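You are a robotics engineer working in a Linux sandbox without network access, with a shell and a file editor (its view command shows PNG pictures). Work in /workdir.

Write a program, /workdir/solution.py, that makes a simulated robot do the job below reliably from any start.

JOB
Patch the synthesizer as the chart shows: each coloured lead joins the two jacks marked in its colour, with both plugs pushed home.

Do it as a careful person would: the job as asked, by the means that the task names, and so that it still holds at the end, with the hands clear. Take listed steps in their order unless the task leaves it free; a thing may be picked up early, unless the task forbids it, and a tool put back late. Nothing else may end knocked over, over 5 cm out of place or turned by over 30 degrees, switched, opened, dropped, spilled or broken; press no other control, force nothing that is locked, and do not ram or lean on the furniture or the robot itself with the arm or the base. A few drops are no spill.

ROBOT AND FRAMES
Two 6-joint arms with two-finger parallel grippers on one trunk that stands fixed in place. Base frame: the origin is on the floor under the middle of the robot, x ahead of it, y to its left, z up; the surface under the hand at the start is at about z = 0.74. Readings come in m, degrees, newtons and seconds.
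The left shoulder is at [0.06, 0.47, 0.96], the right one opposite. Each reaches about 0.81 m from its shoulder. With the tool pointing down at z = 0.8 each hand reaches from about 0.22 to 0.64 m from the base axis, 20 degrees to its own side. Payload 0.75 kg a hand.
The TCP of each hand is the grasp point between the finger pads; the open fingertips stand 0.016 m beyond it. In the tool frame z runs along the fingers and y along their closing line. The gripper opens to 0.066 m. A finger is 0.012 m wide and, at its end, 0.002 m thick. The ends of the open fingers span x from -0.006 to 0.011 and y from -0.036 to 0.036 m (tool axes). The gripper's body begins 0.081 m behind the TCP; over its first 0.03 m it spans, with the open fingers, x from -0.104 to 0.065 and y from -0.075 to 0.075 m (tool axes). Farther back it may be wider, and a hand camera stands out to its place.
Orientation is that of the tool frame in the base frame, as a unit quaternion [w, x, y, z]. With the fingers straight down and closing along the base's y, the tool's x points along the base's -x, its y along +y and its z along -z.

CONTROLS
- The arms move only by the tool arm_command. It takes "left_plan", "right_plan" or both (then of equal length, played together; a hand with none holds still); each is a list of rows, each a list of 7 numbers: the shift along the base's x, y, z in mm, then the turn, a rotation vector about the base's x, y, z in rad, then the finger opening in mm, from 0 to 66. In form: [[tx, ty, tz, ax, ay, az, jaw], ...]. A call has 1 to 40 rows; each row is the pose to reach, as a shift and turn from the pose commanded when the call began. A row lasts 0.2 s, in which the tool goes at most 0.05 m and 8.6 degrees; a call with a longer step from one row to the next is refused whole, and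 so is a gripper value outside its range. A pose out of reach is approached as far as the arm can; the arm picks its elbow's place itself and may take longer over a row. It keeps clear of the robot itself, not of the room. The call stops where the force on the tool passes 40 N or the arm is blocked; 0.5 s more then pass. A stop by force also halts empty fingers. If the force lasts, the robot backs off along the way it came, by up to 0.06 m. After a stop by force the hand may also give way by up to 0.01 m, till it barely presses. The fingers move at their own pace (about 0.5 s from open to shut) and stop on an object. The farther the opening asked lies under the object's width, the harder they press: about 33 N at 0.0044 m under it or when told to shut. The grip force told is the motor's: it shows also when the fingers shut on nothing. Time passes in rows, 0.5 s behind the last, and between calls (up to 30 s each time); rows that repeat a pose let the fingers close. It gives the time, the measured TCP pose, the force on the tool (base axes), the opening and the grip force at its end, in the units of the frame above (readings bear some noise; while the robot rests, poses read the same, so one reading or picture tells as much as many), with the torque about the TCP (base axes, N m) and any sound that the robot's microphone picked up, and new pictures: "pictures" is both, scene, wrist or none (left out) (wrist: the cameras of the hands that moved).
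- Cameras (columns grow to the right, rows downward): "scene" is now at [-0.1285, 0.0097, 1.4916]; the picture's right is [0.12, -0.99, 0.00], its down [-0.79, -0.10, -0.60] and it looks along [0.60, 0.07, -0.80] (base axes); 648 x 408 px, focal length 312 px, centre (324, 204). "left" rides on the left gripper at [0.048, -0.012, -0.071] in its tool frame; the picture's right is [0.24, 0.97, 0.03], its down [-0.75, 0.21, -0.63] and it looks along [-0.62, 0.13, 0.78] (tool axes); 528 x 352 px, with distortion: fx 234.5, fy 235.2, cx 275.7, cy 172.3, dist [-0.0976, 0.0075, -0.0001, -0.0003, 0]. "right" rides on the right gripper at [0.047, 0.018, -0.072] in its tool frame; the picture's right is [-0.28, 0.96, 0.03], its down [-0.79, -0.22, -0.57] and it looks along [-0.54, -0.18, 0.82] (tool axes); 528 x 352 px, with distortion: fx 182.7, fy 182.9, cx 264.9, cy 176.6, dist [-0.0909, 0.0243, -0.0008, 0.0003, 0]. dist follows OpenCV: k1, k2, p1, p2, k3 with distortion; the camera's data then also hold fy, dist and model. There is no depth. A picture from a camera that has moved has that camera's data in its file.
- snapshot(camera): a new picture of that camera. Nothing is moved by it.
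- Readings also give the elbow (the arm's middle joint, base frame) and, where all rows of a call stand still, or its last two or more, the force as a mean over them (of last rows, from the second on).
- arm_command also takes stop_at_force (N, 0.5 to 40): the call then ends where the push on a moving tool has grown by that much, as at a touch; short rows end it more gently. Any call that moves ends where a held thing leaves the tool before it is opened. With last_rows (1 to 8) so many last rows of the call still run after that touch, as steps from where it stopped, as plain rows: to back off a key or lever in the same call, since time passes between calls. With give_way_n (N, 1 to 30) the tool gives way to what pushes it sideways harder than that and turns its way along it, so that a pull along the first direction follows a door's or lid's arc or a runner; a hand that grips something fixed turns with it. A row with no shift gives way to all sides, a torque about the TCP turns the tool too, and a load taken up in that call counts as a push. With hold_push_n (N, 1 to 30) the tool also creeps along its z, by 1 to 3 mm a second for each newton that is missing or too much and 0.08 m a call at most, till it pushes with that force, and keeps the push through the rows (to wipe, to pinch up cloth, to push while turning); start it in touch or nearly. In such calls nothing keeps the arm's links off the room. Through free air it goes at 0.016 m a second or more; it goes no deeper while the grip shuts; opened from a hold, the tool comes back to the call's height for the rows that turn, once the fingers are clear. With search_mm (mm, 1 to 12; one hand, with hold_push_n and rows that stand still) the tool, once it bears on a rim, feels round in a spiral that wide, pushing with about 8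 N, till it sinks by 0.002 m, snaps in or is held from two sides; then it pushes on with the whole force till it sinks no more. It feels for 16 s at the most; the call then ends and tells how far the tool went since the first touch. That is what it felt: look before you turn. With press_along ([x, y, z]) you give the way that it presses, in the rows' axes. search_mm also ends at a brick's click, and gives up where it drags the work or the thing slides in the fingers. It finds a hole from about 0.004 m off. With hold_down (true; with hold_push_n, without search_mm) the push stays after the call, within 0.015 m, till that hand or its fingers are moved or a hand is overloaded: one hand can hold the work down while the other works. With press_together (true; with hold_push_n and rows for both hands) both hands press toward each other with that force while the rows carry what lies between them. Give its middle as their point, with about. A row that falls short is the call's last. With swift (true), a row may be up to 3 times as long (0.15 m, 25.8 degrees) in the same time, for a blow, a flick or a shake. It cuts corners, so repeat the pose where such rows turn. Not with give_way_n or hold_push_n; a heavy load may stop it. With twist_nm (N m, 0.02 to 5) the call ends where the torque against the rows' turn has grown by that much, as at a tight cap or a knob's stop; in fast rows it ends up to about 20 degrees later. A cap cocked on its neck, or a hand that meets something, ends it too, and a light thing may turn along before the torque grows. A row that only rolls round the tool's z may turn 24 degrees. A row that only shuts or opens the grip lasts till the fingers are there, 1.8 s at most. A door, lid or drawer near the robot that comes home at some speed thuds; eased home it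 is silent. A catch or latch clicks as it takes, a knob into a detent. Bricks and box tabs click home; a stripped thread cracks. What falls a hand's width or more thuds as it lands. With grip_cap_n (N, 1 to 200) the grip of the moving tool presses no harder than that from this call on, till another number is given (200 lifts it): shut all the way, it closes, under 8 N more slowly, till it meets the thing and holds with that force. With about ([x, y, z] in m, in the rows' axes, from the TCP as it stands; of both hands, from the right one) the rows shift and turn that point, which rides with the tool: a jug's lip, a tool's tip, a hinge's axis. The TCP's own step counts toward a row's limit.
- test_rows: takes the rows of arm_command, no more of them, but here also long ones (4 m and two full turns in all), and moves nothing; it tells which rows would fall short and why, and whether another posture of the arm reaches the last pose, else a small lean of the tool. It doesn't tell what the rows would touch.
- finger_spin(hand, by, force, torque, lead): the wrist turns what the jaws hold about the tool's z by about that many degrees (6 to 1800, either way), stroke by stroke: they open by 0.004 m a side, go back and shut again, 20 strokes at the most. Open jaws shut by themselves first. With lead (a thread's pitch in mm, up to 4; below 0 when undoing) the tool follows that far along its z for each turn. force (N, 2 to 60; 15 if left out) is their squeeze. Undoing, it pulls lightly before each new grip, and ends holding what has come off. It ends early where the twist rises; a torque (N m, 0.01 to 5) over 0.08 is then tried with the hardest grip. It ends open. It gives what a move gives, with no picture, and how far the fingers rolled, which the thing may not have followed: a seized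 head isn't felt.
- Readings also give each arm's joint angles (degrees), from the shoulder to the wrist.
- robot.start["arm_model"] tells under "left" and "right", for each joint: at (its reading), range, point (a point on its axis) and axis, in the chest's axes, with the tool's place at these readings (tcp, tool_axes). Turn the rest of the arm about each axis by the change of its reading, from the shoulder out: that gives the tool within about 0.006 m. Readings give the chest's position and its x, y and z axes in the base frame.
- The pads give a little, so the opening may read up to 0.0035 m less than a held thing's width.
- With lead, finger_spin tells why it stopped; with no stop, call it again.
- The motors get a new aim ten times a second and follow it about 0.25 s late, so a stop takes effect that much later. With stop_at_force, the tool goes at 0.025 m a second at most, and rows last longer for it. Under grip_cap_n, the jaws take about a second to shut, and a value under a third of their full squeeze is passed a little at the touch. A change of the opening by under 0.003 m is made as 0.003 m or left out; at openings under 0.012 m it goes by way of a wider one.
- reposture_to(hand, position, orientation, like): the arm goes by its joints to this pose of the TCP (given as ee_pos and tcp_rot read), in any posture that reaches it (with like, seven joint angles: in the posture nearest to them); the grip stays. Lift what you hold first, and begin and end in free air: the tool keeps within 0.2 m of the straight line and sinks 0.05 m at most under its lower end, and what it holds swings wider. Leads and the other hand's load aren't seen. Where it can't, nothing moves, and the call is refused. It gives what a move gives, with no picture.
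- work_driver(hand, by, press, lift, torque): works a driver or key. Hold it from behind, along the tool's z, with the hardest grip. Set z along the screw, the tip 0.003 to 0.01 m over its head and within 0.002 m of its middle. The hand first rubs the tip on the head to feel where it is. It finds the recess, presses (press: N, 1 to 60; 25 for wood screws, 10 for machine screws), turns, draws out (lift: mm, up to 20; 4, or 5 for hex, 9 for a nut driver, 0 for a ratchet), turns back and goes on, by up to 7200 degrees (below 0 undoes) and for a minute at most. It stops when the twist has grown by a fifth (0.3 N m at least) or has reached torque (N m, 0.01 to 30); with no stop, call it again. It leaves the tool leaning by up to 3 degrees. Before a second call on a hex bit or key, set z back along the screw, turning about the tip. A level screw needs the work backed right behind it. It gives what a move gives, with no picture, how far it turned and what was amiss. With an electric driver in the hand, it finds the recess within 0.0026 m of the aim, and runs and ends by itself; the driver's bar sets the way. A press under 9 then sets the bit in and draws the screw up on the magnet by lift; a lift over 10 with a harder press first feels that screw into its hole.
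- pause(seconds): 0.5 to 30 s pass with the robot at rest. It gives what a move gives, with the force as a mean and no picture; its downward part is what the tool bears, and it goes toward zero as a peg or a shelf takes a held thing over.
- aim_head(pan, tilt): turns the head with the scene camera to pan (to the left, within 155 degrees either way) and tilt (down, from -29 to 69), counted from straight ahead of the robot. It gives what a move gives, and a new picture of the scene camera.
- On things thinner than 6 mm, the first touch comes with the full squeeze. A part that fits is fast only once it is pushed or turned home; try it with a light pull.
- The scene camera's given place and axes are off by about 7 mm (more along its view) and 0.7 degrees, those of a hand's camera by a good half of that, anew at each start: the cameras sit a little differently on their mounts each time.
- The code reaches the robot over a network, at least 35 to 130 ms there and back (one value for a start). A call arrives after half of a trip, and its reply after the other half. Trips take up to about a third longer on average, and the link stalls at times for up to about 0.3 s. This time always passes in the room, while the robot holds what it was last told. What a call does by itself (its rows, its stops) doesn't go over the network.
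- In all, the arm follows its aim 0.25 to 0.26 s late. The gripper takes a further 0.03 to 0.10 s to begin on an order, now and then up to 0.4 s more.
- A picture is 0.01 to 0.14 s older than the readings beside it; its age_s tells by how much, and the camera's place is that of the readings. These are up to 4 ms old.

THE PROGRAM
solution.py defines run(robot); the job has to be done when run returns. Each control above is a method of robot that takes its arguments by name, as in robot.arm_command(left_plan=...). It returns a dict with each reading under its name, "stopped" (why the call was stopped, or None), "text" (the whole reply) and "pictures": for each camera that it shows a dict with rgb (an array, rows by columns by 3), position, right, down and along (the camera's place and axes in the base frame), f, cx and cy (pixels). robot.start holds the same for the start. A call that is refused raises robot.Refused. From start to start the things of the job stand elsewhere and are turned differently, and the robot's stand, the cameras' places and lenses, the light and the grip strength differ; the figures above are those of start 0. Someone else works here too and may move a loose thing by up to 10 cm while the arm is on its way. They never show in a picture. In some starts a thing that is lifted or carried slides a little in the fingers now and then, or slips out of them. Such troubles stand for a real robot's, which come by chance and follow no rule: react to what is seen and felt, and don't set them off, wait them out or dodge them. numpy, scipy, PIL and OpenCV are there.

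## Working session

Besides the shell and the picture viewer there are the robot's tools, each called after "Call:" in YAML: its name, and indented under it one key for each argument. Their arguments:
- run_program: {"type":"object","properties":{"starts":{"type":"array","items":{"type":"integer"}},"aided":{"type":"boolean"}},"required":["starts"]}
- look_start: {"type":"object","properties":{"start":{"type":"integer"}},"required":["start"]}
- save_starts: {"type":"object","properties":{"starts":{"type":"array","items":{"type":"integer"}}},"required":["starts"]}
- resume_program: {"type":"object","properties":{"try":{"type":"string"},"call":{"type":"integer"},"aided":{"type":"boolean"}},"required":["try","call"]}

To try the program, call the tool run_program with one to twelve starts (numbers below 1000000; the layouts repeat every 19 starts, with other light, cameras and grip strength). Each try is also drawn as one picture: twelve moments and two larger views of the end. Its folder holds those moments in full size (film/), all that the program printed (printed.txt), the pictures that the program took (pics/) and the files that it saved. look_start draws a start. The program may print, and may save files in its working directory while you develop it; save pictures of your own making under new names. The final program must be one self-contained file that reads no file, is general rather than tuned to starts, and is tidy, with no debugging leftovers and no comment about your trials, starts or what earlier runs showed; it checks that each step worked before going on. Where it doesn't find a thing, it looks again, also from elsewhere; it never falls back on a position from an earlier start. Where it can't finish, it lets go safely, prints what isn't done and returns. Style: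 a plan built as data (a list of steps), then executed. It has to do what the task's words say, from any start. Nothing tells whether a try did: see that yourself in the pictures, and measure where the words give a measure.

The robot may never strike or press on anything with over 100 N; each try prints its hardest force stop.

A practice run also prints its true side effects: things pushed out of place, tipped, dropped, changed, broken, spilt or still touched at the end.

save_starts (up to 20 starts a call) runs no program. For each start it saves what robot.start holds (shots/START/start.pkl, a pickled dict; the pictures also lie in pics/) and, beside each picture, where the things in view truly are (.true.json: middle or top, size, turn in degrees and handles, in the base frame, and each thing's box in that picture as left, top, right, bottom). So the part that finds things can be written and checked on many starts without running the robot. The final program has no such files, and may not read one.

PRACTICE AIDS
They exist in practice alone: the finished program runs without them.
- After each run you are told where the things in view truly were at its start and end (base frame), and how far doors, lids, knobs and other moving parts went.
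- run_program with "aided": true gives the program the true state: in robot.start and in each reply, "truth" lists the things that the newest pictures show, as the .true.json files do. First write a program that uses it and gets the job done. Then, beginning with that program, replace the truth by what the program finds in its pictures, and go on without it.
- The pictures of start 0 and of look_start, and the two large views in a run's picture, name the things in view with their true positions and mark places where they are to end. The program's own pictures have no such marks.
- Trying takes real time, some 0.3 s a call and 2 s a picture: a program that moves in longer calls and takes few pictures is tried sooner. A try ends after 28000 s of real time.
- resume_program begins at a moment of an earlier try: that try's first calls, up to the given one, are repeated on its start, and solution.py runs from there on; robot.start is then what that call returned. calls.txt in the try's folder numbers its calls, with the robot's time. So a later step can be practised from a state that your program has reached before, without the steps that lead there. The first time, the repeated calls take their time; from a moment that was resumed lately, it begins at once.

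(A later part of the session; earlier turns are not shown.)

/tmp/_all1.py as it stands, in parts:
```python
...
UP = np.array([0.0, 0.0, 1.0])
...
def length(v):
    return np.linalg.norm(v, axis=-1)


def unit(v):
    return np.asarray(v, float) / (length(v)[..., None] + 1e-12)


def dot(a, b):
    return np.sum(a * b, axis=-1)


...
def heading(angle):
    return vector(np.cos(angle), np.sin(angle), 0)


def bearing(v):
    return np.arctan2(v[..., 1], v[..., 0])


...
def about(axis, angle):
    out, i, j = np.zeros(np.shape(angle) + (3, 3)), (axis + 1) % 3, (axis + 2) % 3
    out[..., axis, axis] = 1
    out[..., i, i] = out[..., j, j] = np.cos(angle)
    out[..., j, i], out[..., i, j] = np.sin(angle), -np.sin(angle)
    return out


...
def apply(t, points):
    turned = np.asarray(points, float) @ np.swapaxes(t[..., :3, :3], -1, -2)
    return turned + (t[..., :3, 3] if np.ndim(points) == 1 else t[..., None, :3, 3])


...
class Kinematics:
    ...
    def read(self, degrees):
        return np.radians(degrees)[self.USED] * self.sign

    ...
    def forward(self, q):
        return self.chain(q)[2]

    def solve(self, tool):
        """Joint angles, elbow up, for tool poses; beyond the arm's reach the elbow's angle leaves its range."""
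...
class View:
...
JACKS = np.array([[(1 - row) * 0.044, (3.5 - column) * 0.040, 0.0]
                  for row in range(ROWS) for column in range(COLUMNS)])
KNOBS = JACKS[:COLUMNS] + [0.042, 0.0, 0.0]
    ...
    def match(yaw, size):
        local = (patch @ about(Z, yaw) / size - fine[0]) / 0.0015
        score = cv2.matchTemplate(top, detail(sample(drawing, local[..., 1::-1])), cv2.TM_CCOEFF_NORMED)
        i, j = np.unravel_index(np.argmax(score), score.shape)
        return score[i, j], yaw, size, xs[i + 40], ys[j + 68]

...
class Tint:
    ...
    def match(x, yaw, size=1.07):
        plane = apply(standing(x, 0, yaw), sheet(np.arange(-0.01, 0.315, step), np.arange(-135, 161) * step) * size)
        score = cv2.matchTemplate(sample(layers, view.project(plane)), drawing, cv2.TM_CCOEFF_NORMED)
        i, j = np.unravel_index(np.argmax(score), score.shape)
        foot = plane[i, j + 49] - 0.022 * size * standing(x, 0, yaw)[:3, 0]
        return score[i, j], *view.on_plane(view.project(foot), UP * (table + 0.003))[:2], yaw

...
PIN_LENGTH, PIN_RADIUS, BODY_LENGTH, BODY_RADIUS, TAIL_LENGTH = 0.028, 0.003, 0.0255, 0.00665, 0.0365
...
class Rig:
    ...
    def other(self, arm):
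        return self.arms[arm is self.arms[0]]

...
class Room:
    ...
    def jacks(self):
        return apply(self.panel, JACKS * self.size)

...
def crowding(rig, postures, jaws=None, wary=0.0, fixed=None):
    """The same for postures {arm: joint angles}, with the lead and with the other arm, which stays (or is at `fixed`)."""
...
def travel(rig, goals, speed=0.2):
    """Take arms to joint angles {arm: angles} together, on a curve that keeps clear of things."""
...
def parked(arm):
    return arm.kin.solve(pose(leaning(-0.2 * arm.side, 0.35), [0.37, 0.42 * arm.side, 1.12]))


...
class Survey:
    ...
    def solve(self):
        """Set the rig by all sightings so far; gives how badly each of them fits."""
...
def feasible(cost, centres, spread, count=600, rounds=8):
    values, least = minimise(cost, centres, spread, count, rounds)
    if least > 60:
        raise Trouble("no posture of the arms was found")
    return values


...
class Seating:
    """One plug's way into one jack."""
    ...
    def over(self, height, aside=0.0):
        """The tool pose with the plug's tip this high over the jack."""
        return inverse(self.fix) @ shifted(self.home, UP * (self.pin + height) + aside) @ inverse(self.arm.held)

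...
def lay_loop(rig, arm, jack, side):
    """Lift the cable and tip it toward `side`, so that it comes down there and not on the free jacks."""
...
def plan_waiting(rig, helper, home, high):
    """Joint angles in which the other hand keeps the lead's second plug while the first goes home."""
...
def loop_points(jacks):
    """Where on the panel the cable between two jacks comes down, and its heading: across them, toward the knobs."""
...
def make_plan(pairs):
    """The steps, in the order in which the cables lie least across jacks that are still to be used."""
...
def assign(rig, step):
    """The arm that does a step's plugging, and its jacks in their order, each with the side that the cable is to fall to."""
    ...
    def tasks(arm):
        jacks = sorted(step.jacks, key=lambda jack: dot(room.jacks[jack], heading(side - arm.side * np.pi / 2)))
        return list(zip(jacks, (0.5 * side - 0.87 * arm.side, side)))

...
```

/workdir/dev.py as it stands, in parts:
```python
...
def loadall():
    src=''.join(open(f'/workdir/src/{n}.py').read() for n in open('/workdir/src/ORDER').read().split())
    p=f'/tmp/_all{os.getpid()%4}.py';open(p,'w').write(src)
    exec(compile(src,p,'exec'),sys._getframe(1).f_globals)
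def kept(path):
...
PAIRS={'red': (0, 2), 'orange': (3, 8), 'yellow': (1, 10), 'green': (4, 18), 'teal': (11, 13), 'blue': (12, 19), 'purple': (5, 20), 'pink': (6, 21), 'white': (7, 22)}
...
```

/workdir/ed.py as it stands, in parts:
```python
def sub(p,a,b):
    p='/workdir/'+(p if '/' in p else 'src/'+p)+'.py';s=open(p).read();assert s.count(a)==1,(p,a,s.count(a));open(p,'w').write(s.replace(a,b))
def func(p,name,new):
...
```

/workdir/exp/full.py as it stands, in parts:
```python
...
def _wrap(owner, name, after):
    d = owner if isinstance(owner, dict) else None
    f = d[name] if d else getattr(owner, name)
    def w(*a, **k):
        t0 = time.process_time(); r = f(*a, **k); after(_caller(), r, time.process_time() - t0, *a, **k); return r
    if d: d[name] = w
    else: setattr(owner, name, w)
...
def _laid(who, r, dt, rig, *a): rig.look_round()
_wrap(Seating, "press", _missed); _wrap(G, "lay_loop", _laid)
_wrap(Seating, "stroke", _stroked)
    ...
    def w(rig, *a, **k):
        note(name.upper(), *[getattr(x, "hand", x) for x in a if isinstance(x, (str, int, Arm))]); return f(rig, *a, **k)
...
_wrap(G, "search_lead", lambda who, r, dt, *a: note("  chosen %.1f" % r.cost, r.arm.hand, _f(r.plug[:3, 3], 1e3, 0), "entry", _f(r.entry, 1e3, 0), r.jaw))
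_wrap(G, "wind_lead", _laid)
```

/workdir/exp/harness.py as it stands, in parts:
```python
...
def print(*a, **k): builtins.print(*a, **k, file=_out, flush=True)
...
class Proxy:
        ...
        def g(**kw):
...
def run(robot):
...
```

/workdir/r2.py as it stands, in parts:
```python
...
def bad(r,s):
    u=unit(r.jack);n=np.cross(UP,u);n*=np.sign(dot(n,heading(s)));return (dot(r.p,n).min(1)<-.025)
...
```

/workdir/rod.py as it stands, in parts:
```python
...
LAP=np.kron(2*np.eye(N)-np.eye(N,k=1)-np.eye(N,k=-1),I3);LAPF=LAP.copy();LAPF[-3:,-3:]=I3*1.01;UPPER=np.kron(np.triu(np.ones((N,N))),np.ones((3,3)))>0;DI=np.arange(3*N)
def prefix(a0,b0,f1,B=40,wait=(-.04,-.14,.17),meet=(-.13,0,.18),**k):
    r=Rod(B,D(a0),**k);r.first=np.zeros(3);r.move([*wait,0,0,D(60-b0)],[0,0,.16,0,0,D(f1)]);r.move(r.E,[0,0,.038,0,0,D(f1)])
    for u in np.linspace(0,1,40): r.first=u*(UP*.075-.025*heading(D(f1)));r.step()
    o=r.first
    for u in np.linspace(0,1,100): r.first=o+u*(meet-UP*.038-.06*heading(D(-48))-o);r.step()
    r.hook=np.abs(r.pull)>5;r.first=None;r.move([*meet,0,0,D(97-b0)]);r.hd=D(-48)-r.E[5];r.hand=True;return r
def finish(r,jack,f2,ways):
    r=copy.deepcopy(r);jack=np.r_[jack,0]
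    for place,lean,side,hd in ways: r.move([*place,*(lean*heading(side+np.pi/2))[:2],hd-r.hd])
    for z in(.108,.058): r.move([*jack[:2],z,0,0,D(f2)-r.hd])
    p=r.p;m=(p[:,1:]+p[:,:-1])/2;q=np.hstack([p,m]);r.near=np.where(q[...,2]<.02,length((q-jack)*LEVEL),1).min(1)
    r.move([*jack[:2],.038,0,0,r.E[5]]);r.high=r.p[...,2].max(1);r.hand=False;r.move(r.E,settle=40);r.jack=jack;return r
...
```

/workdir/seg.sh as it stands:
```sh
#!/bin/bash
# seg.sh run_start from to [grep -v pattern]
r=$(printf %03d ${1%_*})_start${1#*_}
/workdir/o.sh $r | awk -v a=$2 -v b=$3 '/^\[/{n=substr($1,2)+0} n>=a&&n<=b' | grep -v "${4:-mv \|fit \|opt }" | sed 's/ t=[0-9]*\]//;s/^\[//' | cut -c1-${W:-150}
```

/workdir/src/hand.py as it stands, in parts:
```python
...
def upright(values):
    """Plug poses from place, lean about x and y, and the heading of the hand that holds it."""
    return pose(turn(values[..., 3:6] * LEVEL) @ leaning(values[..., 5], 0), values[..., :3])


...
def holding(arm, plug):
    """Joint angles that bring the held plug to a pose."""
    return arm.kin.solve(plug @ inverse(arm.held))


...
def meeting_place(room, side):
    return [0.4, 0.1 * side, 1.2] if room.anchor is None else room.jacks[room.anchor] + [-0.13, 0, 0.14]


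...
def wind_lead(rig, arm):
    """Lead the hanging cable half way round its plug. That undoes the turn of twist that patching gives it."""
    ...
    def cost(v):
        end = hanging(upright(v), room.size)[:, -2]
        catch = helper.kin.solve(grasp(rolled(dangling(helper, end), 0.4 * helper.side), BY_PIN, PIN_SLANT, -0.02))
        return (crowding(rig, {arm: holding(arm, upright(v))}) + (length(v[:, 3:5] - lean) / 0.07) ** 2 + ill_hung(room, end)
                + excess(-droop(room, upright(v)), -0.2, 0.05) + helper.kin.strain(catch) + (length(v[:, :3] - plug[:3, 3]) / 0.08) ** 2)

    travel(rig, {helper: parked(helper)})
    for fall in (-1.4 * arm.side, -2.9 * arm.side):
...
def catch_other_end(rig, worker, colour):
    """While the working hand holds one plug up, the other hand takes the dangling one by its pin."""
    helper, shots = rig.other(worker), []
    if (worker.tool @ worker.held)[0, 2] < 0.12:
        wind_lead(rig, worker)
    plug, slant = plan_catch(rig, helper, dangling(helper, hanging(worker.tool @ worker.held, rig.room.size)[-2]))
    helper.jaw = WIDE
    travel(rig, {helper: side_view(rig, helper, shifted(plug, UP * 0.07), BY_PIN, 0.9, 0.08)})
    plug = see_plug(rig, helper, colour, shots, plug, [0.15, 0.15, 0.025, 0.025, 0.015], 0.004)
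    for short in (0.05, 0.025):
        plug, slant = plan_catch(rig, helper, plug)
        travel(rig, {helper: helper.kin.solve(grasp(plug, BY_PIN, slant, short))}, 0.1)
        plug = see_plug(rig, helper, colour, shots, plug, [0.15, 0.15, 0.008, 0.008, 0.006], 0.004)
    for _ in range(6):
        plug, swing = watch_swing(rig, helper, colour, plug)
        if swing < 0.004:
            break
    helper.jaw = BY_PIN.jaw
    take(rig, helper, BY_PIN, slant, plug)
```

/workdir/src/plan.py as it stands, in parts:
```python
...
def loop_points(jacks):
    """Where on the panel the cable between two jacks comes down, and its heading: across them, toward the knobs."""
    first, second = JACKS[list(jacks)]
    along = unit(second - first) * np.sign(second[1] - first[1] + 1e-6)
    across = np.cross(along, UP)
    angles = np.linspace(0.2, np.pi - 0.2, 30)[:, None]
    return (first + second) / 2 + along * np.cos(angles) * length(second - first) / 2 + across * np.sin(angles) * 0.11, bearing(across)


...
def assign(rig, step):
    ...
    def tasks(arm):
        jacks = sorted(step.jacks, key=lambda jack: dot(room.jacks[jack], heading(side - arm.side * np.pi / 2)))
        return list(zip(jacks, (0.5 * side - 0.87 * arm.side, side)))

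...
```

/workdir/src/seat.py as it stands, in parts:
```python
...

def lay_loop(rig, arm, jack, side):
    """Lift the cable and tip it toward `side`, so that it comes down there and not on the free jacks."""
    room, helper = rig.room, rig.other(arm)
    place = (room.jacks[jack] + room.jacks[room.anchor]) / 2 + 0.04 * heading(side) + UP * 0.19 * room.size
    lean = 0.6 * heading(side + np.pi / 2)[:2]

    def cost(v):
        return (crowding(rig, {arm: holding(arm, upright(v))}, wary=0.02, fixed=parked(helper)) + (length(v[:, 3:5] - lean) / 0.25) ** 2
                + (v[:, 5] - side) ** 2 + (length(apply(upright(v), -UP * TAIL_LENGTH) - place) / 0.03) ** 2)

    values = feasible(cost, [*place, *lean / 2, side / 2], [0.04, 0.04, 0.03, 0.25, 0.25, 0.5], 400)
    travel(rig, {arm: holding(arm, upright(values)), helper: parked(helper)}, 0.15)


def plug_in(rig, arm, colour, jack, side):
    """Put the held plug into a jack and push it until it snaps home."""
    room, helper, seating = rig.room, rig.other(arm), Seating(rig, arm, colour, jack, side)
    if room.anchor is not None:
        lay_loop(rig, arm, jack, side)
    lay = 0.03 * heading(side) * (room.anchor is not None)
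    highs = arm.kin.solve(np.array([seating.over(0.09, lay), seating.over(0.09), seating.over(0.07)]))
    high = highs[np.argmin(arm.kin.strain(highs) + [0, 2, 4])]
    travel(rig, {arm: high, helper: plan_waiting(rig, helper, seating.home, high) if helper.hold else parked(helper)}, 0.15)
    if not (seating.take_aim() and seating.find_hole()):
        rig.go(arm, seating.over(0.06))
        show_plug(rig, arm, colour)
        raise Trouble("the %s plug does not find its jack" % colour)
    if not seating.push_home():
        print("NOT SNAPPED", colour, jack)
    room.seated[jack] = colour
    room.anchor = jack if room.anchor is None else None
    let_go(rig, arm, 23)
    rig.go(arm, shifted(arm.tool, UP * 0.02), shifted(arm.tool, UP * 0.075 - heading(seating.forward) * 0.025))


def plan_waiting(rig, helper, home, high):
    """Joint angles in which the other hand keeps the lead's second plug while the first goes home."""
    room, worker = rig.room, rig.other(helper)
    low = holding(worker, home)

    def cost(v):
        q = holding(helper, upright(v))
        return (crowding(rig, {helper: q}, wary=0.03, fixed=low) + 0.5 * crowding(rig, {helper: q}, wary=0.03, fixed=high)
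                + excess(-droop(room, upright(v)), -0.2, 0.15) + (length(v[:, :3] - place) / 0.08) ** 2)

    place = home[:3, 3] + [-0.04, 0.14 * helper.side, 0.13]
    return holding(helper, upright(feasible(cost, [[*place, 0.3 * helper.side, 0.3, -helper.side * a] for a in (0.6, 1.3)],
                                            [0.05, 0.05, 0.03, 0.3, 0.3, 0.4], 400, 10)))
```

View /workdir/v/a.png

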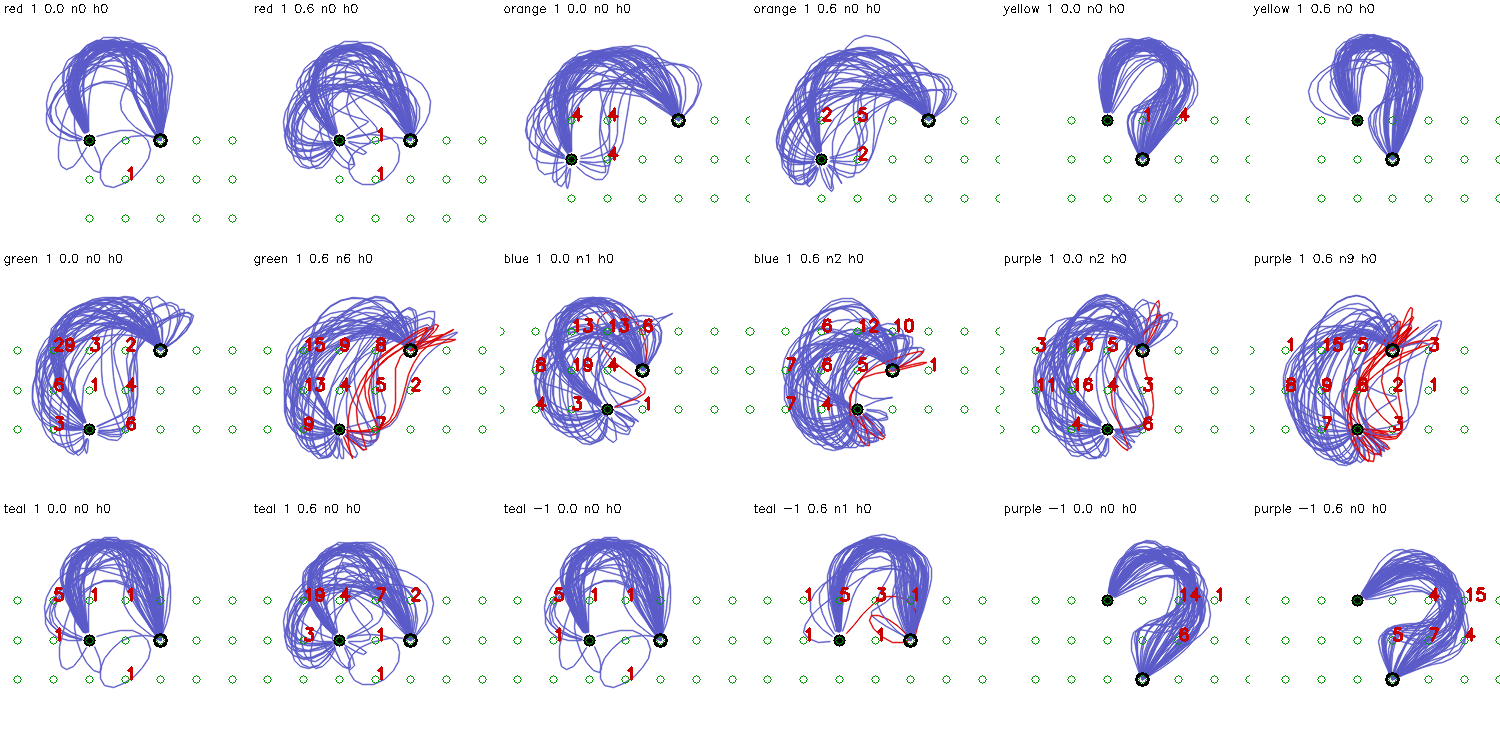

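```bash
cd /workdir && cat ed.py && cat > p1.py <<'E'
from ed import *
import re
s=open('src/hand.py').read()
s=re.sub(r'def wind_lead.*?\n\n\n(?=def catch_other_end)','',s,flags=re.S)
s=s.replace("""    if (worker.tool @ worker.held)[0, 2] < 0.12:
        wind_lead(rig, worker)
""","").replace("[-0.13, 0, 0.14]","[-0.16, 0, 0.15]")
open('src/hand.py','w').write(s)
s=open('exp/full.py').read().replace('_wrap(G, "wind_lead", _laid)\n','');open('exp/full.py','w').write(s)
func('seat','lay_loop','''def lay_loop(rig, arm, jack, side):
    """Draw the cable up from the first plug and lower it toward `side`, so that it falls there and not on the free jacks."""
    room, helper = rig.room, rig.other(arm)
    origin = room.jacks[room.anchor] + 0.04 * unit(room.jacks[room.anchor] - room.jacks[jack])

    def cost(v):
        miss = apply(upright(v), -UP * TAIL_LENGTH) - origin - out * heading(side) - UP * height
        return (crowding(rig, {arm: holding(arm, upright(v))}, wary=0.01, fixed=parked(helper)) + (length(miss) / 0.03) ** 2
                + (length(v[:, 3:5]) / 0.15) ** 2 + ((v[:, 5] - 0.7 * side + 0.25 * arm.side) / 0.6) ** 2)

    for out, height in ((0.05, 0.25), (0.09, 0.16)):
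        values = feasible(cost, [*(origin + UP * 0.15), 0, 0, -0.3 * arm.side], [0.05, 0.05, 0.04, 0.15, 0.15, 0.4], 400)
        travel(rig, {arm: holding(arm, upright(values)), helper: parked(helper)}, 0.15)
''')
sub('seat',"[-0.04, 0.14 * helper.side, 0.13]","[-0.13, 0.09 * helper.side, 0.16]")
sub('seat',"/ 0.08) ** 2)\n\n    place = home","/ 0.04) ** 2)\n\n    place = home")
sub('seat',"lay = 0.03 * heading","lay = 0.05 * heading")
sub('plan',"np.linspace(0.2, np.pi - 0.2, 30)","np.linspace(0.6, np.pi - 0.6, 30)")
sub('plan',"(0.5 * side - 0.87 * arm.side, side)","(0.3 * side - 0.7 * arm.side, 0.8 * side - 0.1 * arm.side)")
E
python p1.py; cat > t1.py <<'E'
from dev import *; loadall(); import re,dev
G=lay_loop.__globals__
print([s.colour for s in make_plan(PAIRS)])
for run in('029_start0','029_start2','029_start5','030_start4'):
    d='/workdir/runs/'+run;ev=[(int(m[1]),m[2],m[3],int(m[4])) for m in (re.match(r'\[(\d+) t=\d+\] PLUG_IN (\w+) (\w+) (\d+)',l) for l in open(d+'/out.txt')) if m]
    for e1,e in list(zip(ev[::2],ev[1::2])):
        if e[2] in('blue','white','pink'): continue
        r0,plan=kept(d+'/state_%d.bin'%e1[0]);w,tasks=assign(r0,[s for s in plan if s.colour==e[2]][0])
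        if w.hand!=e[1]: print(run,e,'other arm');continue
        S=Seating(r0,w,e[2],*tasks[0]);h=r0.other(w);q=plan_waiting(r0,h,S.home,w.kin.solve(S.over(.09)));P=h.kin.forward(q)@h.held
        rig=kept(d+'/state_%d.bin'%e[0])[0];arm=rig.arms[e[1]=='right'];out=[];side=tasks[1][1];room=rig.room
        def tr(rig,g,sp):
            p=arm.kin.forward(g[arm])@arm.held;out.append('%s t%s h%.0f'%((about(Z,-side)@(apply(p,-UP*TAIL_LENGTH)-room.jacks[room.anchor])*100).round().astype(int),(about(Z,-side)@-p[:3,2]*57)[:2].round().astype(int),np.degrees(bearing(-p[:3,0]))))
        G['travel']=tr;lay_loop(rig,arm,e[3],side)
        print(run[-1],e[1][0],e[2][:3],'f1 %.0f wait'%np.degrees(S.forward),((P-S.home)[:3,3]*100).round().astype(int),(-P[:2,2]*57).round().astype(int),'side %.0f'%np.degrees(side),*out)
E
python t1.py
```

```text
def sub(p,a,b):
    p='/workdir/'+(p if '/' in p else 'src/'+p)+'.py';s=open(p).read();assert s.count(a)==1,(p,a,s.count(a));open(p,'w').write(s.replace(a,b))
def func(p,name,new):
    "replace a top-level def/class or a method by new text"
    import re
    p='/workdir/'+(p if '/' in p else 'src/'+p)+'.py';s=open(p).read()
    m=list(re.finditer(r'^( *)(def|class) '+name+r'\b',s,re.M));assert len(m)==1,(name,len(m));m=m[0]
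    e=re.compile(r'\n+(?=\n {0,%d}\S)'%len(m.group(1))).search(s,m.end())
    end=e.start() if e else len(s.rstrip('\n'))
    open(p,'w').write(s[:m.start()]+new.strip('\n')+s[end:] if new else s[:m.start()].rstrip('\n')+s[end:])
['red', 'orange', 'yellow', 'green', 'teal', 'blue', 'purple', 'pink', 'white']
0 l red f1 -41 wait [-13  -9  16] [ 42 -11] side -9 [ 5  4 25] t[0 0] h-22 [ 8  4 16] t[0 0] h-28
0 l ora f1 -35 wait [-13  -9  16] [ 49 -13] side 7 [ 4  4 25] t[0 0] h-12 [ 8  4 16] t[1 0] h-12
0 l yel f1 -56 wait [-13  -9  16] [ 45 -17] side -47 [ 4  3 24] t[-3 -1] h-41 [ 7  3 16] t[-3 -1] h-40
0 l gre f1 -27 wait [-12  -9  16] [ 52 -13] side 29 [ 4  4 25] t[0 0] h8 [ 8  4 16] t[0 0] h4
0 l pur f1 -22 wait [-12  -9  16] [ 39 -38] side 43 [ 4  4 25] t[0 0] h16 [ 8  4 16] t[0 0] h13
0 l tea f1 -42 wait [-13  -9  16] [ 38 -37] side -9 [ 5  4 25] t[0 0] h-21 [ 8  4 16] t[0 0] h-25
2 l red f1 -43 wait [-13 -10  16] [ 8 17] side -2 [ 5  4 25] t[0 0] h-14 [ 8  4 16] t[0 0] h-17
2 l ora f1 -50 wait [-13  -9  16] [11 15] side 14 [ 4  4 25] t[0 0] h-6 [ 8  4 16] t[0 0] h-4
2 l yel f1 -53 wait [-13  -9  16] [17 17] side -41 [ 5  4 25] t[0 0] h-43 [ 9  4 16] t[0 1] h-46
2 l gre f1 -16 wait [-13  -9  16] [ 41 -37] side 36 [ 4  4 25] t[0 0] h10 [ 8  4 16] t[0 0] h11
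2 l pur f1 -19 wait [-13  -9  16] [ 36 -40] side 50 [ 4  4 25] t[0 0] h20 [ 8  4 16] t[-1 -1] h20
2 l tea f1 -39 wait [-13  -9  16] [51  4] side -2 [ 5  4 25] t[0 0] h-14 [ 8  4 16] t[0 0] h-18
5 l red f1 -21 wait [-12  -9  16] [ 50 -23] side 5 [ 4  4 25] t[0 0] h-13 [ 8  4 16] t[1 0] h-16
5 l ora f1 -16 wait [-12 -10  16] [ 54 -13] side 21 [ 4  4 25] t[0 0] h2 [ 8  4 16] t[ 0 -1] h-2
5 l yel f1 -57 wait [-13  -9  16] [23  6] side -33 [ 5  4 25] t[0 0] h-38 [ 9  4 16] t[1 0] h-43
5 r gre f1 57 wait [-13   9  16] [ 17 -17] side 55 [ 2 -4 24] t[-6  1] h51 [ 6 -4 16] t[-8  1] h51
5 r pur f1 64 wait [-13   9  16] [ 17 -17] side 69 [ 3 -3 24] t[-6  3] h55 [ 7 -3 16] t[-6  2] h54
5 r tea f1 44 wait [-13   9  16] [34 15] side 17 [ 5 -4 25] t[0 0] h27 [ 9 -4 16] t[0 0] h27
4 l red f1 -41 wait [-13  -9  16] [ 34 -40] side -9 [ 5  4 25] t[0 0] h-21 [ 8  4 16] t[1 0] h-32
4 l ora f1 -35 wait [-12  -9  16] [ 32 -42] side 7 [ 4  4 25] t[1 0] h-10 [ 8  4 16] t[2 0] h-21
4 l yel f1 -56 wait [-13  -9  16] [ 28 -42] side -47 [ 4  4 24] t[-4 -2] h-43 [ 6  3 16] t[-3 -1] h-46
4 r gre f1 48 wait [-13   9  16] [52 10] side 41 [ 2 -4 24] t[-8 -1] h42 [ 5 -4 16] t[-9  0] h42
4 r pur f1 58 wait [-13   9  16] [44 -3] side 55 [ 2 -3 24] t[-8  2] h43 [ 5 -3 16] t[-8  1] h45
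4 r tea f1 39 wait [-13   9  16] [51 22] side 2 [ 5 -4 25] t[0 0] h15 [ 8 -4 16] t[1 0] h24
```

```bash
cd /workdir && sed -i 's/meet=(-.13,0,.18),\*\*k)/meet=(-.13,0,.18),lean=(0,0),**k)/;s/r.move(\[\*wait,0,0,D(60-b0)\]/r.move([*wait,-D(lean[1]),D(lean[0]),D(60-b0)]/' rod.py && cat > r7.py <<'E'
from r2 import *
def job(a):
    name,arm,lean=a;pts,side=loop_points(PAIRS[name]);M=np.array([1,arm,1]);JJ=JACKS*1.05*M
    i,j=sorted(PAIRS[name],key=lambda k:dot(JACKS[k],heading(side-arm*np.pi/2)));s0=side*arm;J=JJ[j]-JJ[i];u=unit(J);out=[]
    r=prefix(-40,80,-40+.3*np.degrees(s0),B=60,meet=(-.16,0,.19),wait=(-.13,-.09,.2),seed=3,lean=lean);r.obst=np.array([[*(k*1.05*M-JJ[i]+UP*z),.011] for k in KNOBS for z in(0,.011)])
    for k,back,o in((.8,.04,.08),(.5,.04,.08),(.8,.02,.08),(.8,0,.08),(.8,-.03,.08),(.8,.04,.05),(.8,.02,.12)):
        s=k*s0-.1;f2=np.clip(np.degrees(s)*.8-15,-62,0);h=heading(s);m=.7*s-.25
        q=finish(r,J[:2],f2,[(o/2*h-back*u+UP*.25,0,s,m),(o*h-back*u+UP*.16,0,s,m),(J+o*.6*h+UP*.157,0,s,D(f2))]);out.append('%d/%d/%d'%(bad(q,s0).sum(),(q.near<.016).sum(),(q.high>.12).sum()))
    return '%7s %2d %10s'%a+''.join('%9s'%x for x in out)
print('\n'.join(Pool(2).map(job,[(n,a,k) for n,a in(('red',1),('green',1),('blue',1),('purple',1),('purple',-1)) for k in((0,0),(42,-15))])))
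E
python r7.py
```

```text
    red  1     (0, 0)    7/0/0    7/0/0    1/1/0    4/2/0    0/0/0    7/0/0    0/0/0
    red  1  (42, -15)    1/2/0    1/2/0    0/0/0    0/0/0    0/0/0    7/0/0    0/0/0
  green  1     (0, 0)    8/0/0    8/0/0    7/0/0    6/0/0    2/0/0   20/0/0    1/0/0
  green  1  (42, -15)    9/0/0    9/0/0    6/0/0    0/0/0    0/0/0   19/1/0    0/0/0
   blue  1     (0, 0)   10/3/0   13/5/0   11/1/0    6/2/0    2/1/0   21/2/0    3/1/0
   blue  1  (42, -15)   13/6/0   10/5/0    9/4/0    2/1/0    0/1/0   20/3/0    0/2/0
 purple  1     (0, 0)   11/5/0   13/4/0    8/5/0    6/0/0    0/1/0   21/5/0    4/3/0
 purple  1  (42, -15)   11/6/0   15/5/0   12/2/0    7/0/0    1/1/0   23/6/0    4/3/0
 purple -1     (0, 0)    0/0/0    1/0/0    0/0/0    0/0/0    0/0/0    1/0/0    0/0/0
 purple -1  (42, -15)    0/0/0    0/0/0    0/0/0    0/0/0    0/0/0    0/0/0    0/0/0
```

```bash
cd /workdir && python - <<'E'
from ed import *
sub('seat',"room.jacks[room.anchor] + 0.04 * unit(room.jacks[room.anchor] - room.jacks[jack])","(room.jacks[room.anchor] + room.jacks[jack]) / 2")
sub('seat',"((0.05, 0.25), (0.09, 0.16))","((0.06, 0.24), (0.11, 0.16))")
E
cat src/colour.py; W=200 ./seg.sh 30_4 976 1000 "mv \|fit \|opt view" | head; python vw.py 3 1 30_4:976-990 | head
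```

```text
# Lead colours as places in the chroma plane (toward red, toward yellow-green) of a white-balanced picture.
PALETTE = {"red": (0.66, 0.04), "orange": (0.60, 0.26), "yellow": (0.45, 0.50), "green": (-0.22, 0.42),
           "teal": (-0.53, -0.01), "blue": (-0.40, -0.38), "purple": (0.0, -0.41), "pink": (0.31, -0.12),
           "white": (0.0, 0.0)}
KNOWN = 4    # by so much a lead's colour is favoured once it is known which plug is in view


def chroma(rgb):
    rgb = np.asarray(rgb, np.float32)
    plane = np.array([[1.0, 0.0], [-0.5, 0.866], [-0.5, -0.866]], np.float32)
    return rgb @ plane / np.hypot(rgb.max(axis=-1, keepdims=True), 25)


class Tint:
    """How one camera renders white, the table and the leads."""

    def __init__(self):
        self.whites, self.tables, self.hues = [], [], np.ones(60)
        self.gain, self.table, self.leads = np.ones(3, np.float32), np.array([0.22, 0.2]), np.array(list(PALETTE.values()))

    def learn(self, view, panel, size):
        def colours(points):
            points = apply(panel, points.reshape(-1, 3) * size)
            pixels = view.project(points)
            values = sample(view.rgb, pixels[view.inside(pixels) & (view.depth(points) > 0)]).astype(np.float32)
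            return values[np.argsort(values.sum(axis=1))]

        face = colours(sheet(np.arange(-0.055, 0.068, 0.0015), np.arange(-0.15, 0.15, 0.0015)))
        self.whites.append(unit(face[int(0.85 * len(face)):int(0.98 * len(face))].mean(axis=0)))
        white = np.median(self.whites, axis=0)
        self.gain = (white.mean() / white).astype(np.float32)
        beside = np.r_[-0.34:-0.2:0.01, 0.2:0.34:0.01]
        table = colours(sheet(np.arange(-0.14, 0.1, 0.01), beside, -CASE_HEIGHT))
        table = table[(table.max(axis=1) > 90) & (table.max(axis=1) < 250)]
        if len(table) > 60:
            self.tables.append(np.median(table, axis=0))
            self.table = np.median(chroma(np.array(self.tables) * self.gain), axis=0)
        self.learn_reds(chroma(cv2.blur(view.rgb, (2, 2)) * self.gain))

    def learn_reds(self, shades):
        """Red and orange lie only 20 degrees of hue apart, so find where this camera shows the two."""
        self.hues += np.histogram(np.degrees(bearing(shades[length(shades) > 0.45])), 60, (-15.5, 44.5))[0]
        counts = cv2.GaussianBlur(self.hues, (0, 0), 2).ravel()
        shift = np.radians(np.argmax(counts[10:31] * counts[30:51] * np.hanning(31)[5:-5]) - 10)
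        self.leads[:2] = [PALETTE["red"], PALETTE["orange"]] @ about(Z, -shift)[:2, :2]

    def likeness(self, rgb, colour, favour=1):
        """From 0 to 1: how much each pixel looks like this lead (None: any lead) and not like another or the table."""
        rgb = rgb * self.gain
        shades = np.vstack([self.leads, self.table, self.table * 1.2], dtype=np.float32)
        votes = np.exp((chroma(rgb) @ shades.T - 0.5 * np.sum(shades ** 2, axis=1)) / 0.011)
        mine = votes[..., list(PALETTE).index(colour)] if colour else votes[..., :len(PALETTE)].sum(axis=-1)
        share = favour * mine / (votes.sum(axis=-1) + (favour - 1) * mine)
        return share * np.clip(rgb.max(axis=-1) / (50 if favour == 1 else 40) - 1, 0, 1) if colour == "white" else share
976 PICK_UP white right
978 rings overlook 11
982 loose []
986 loose []
990 loose []
994 loose []
998 loose []
```

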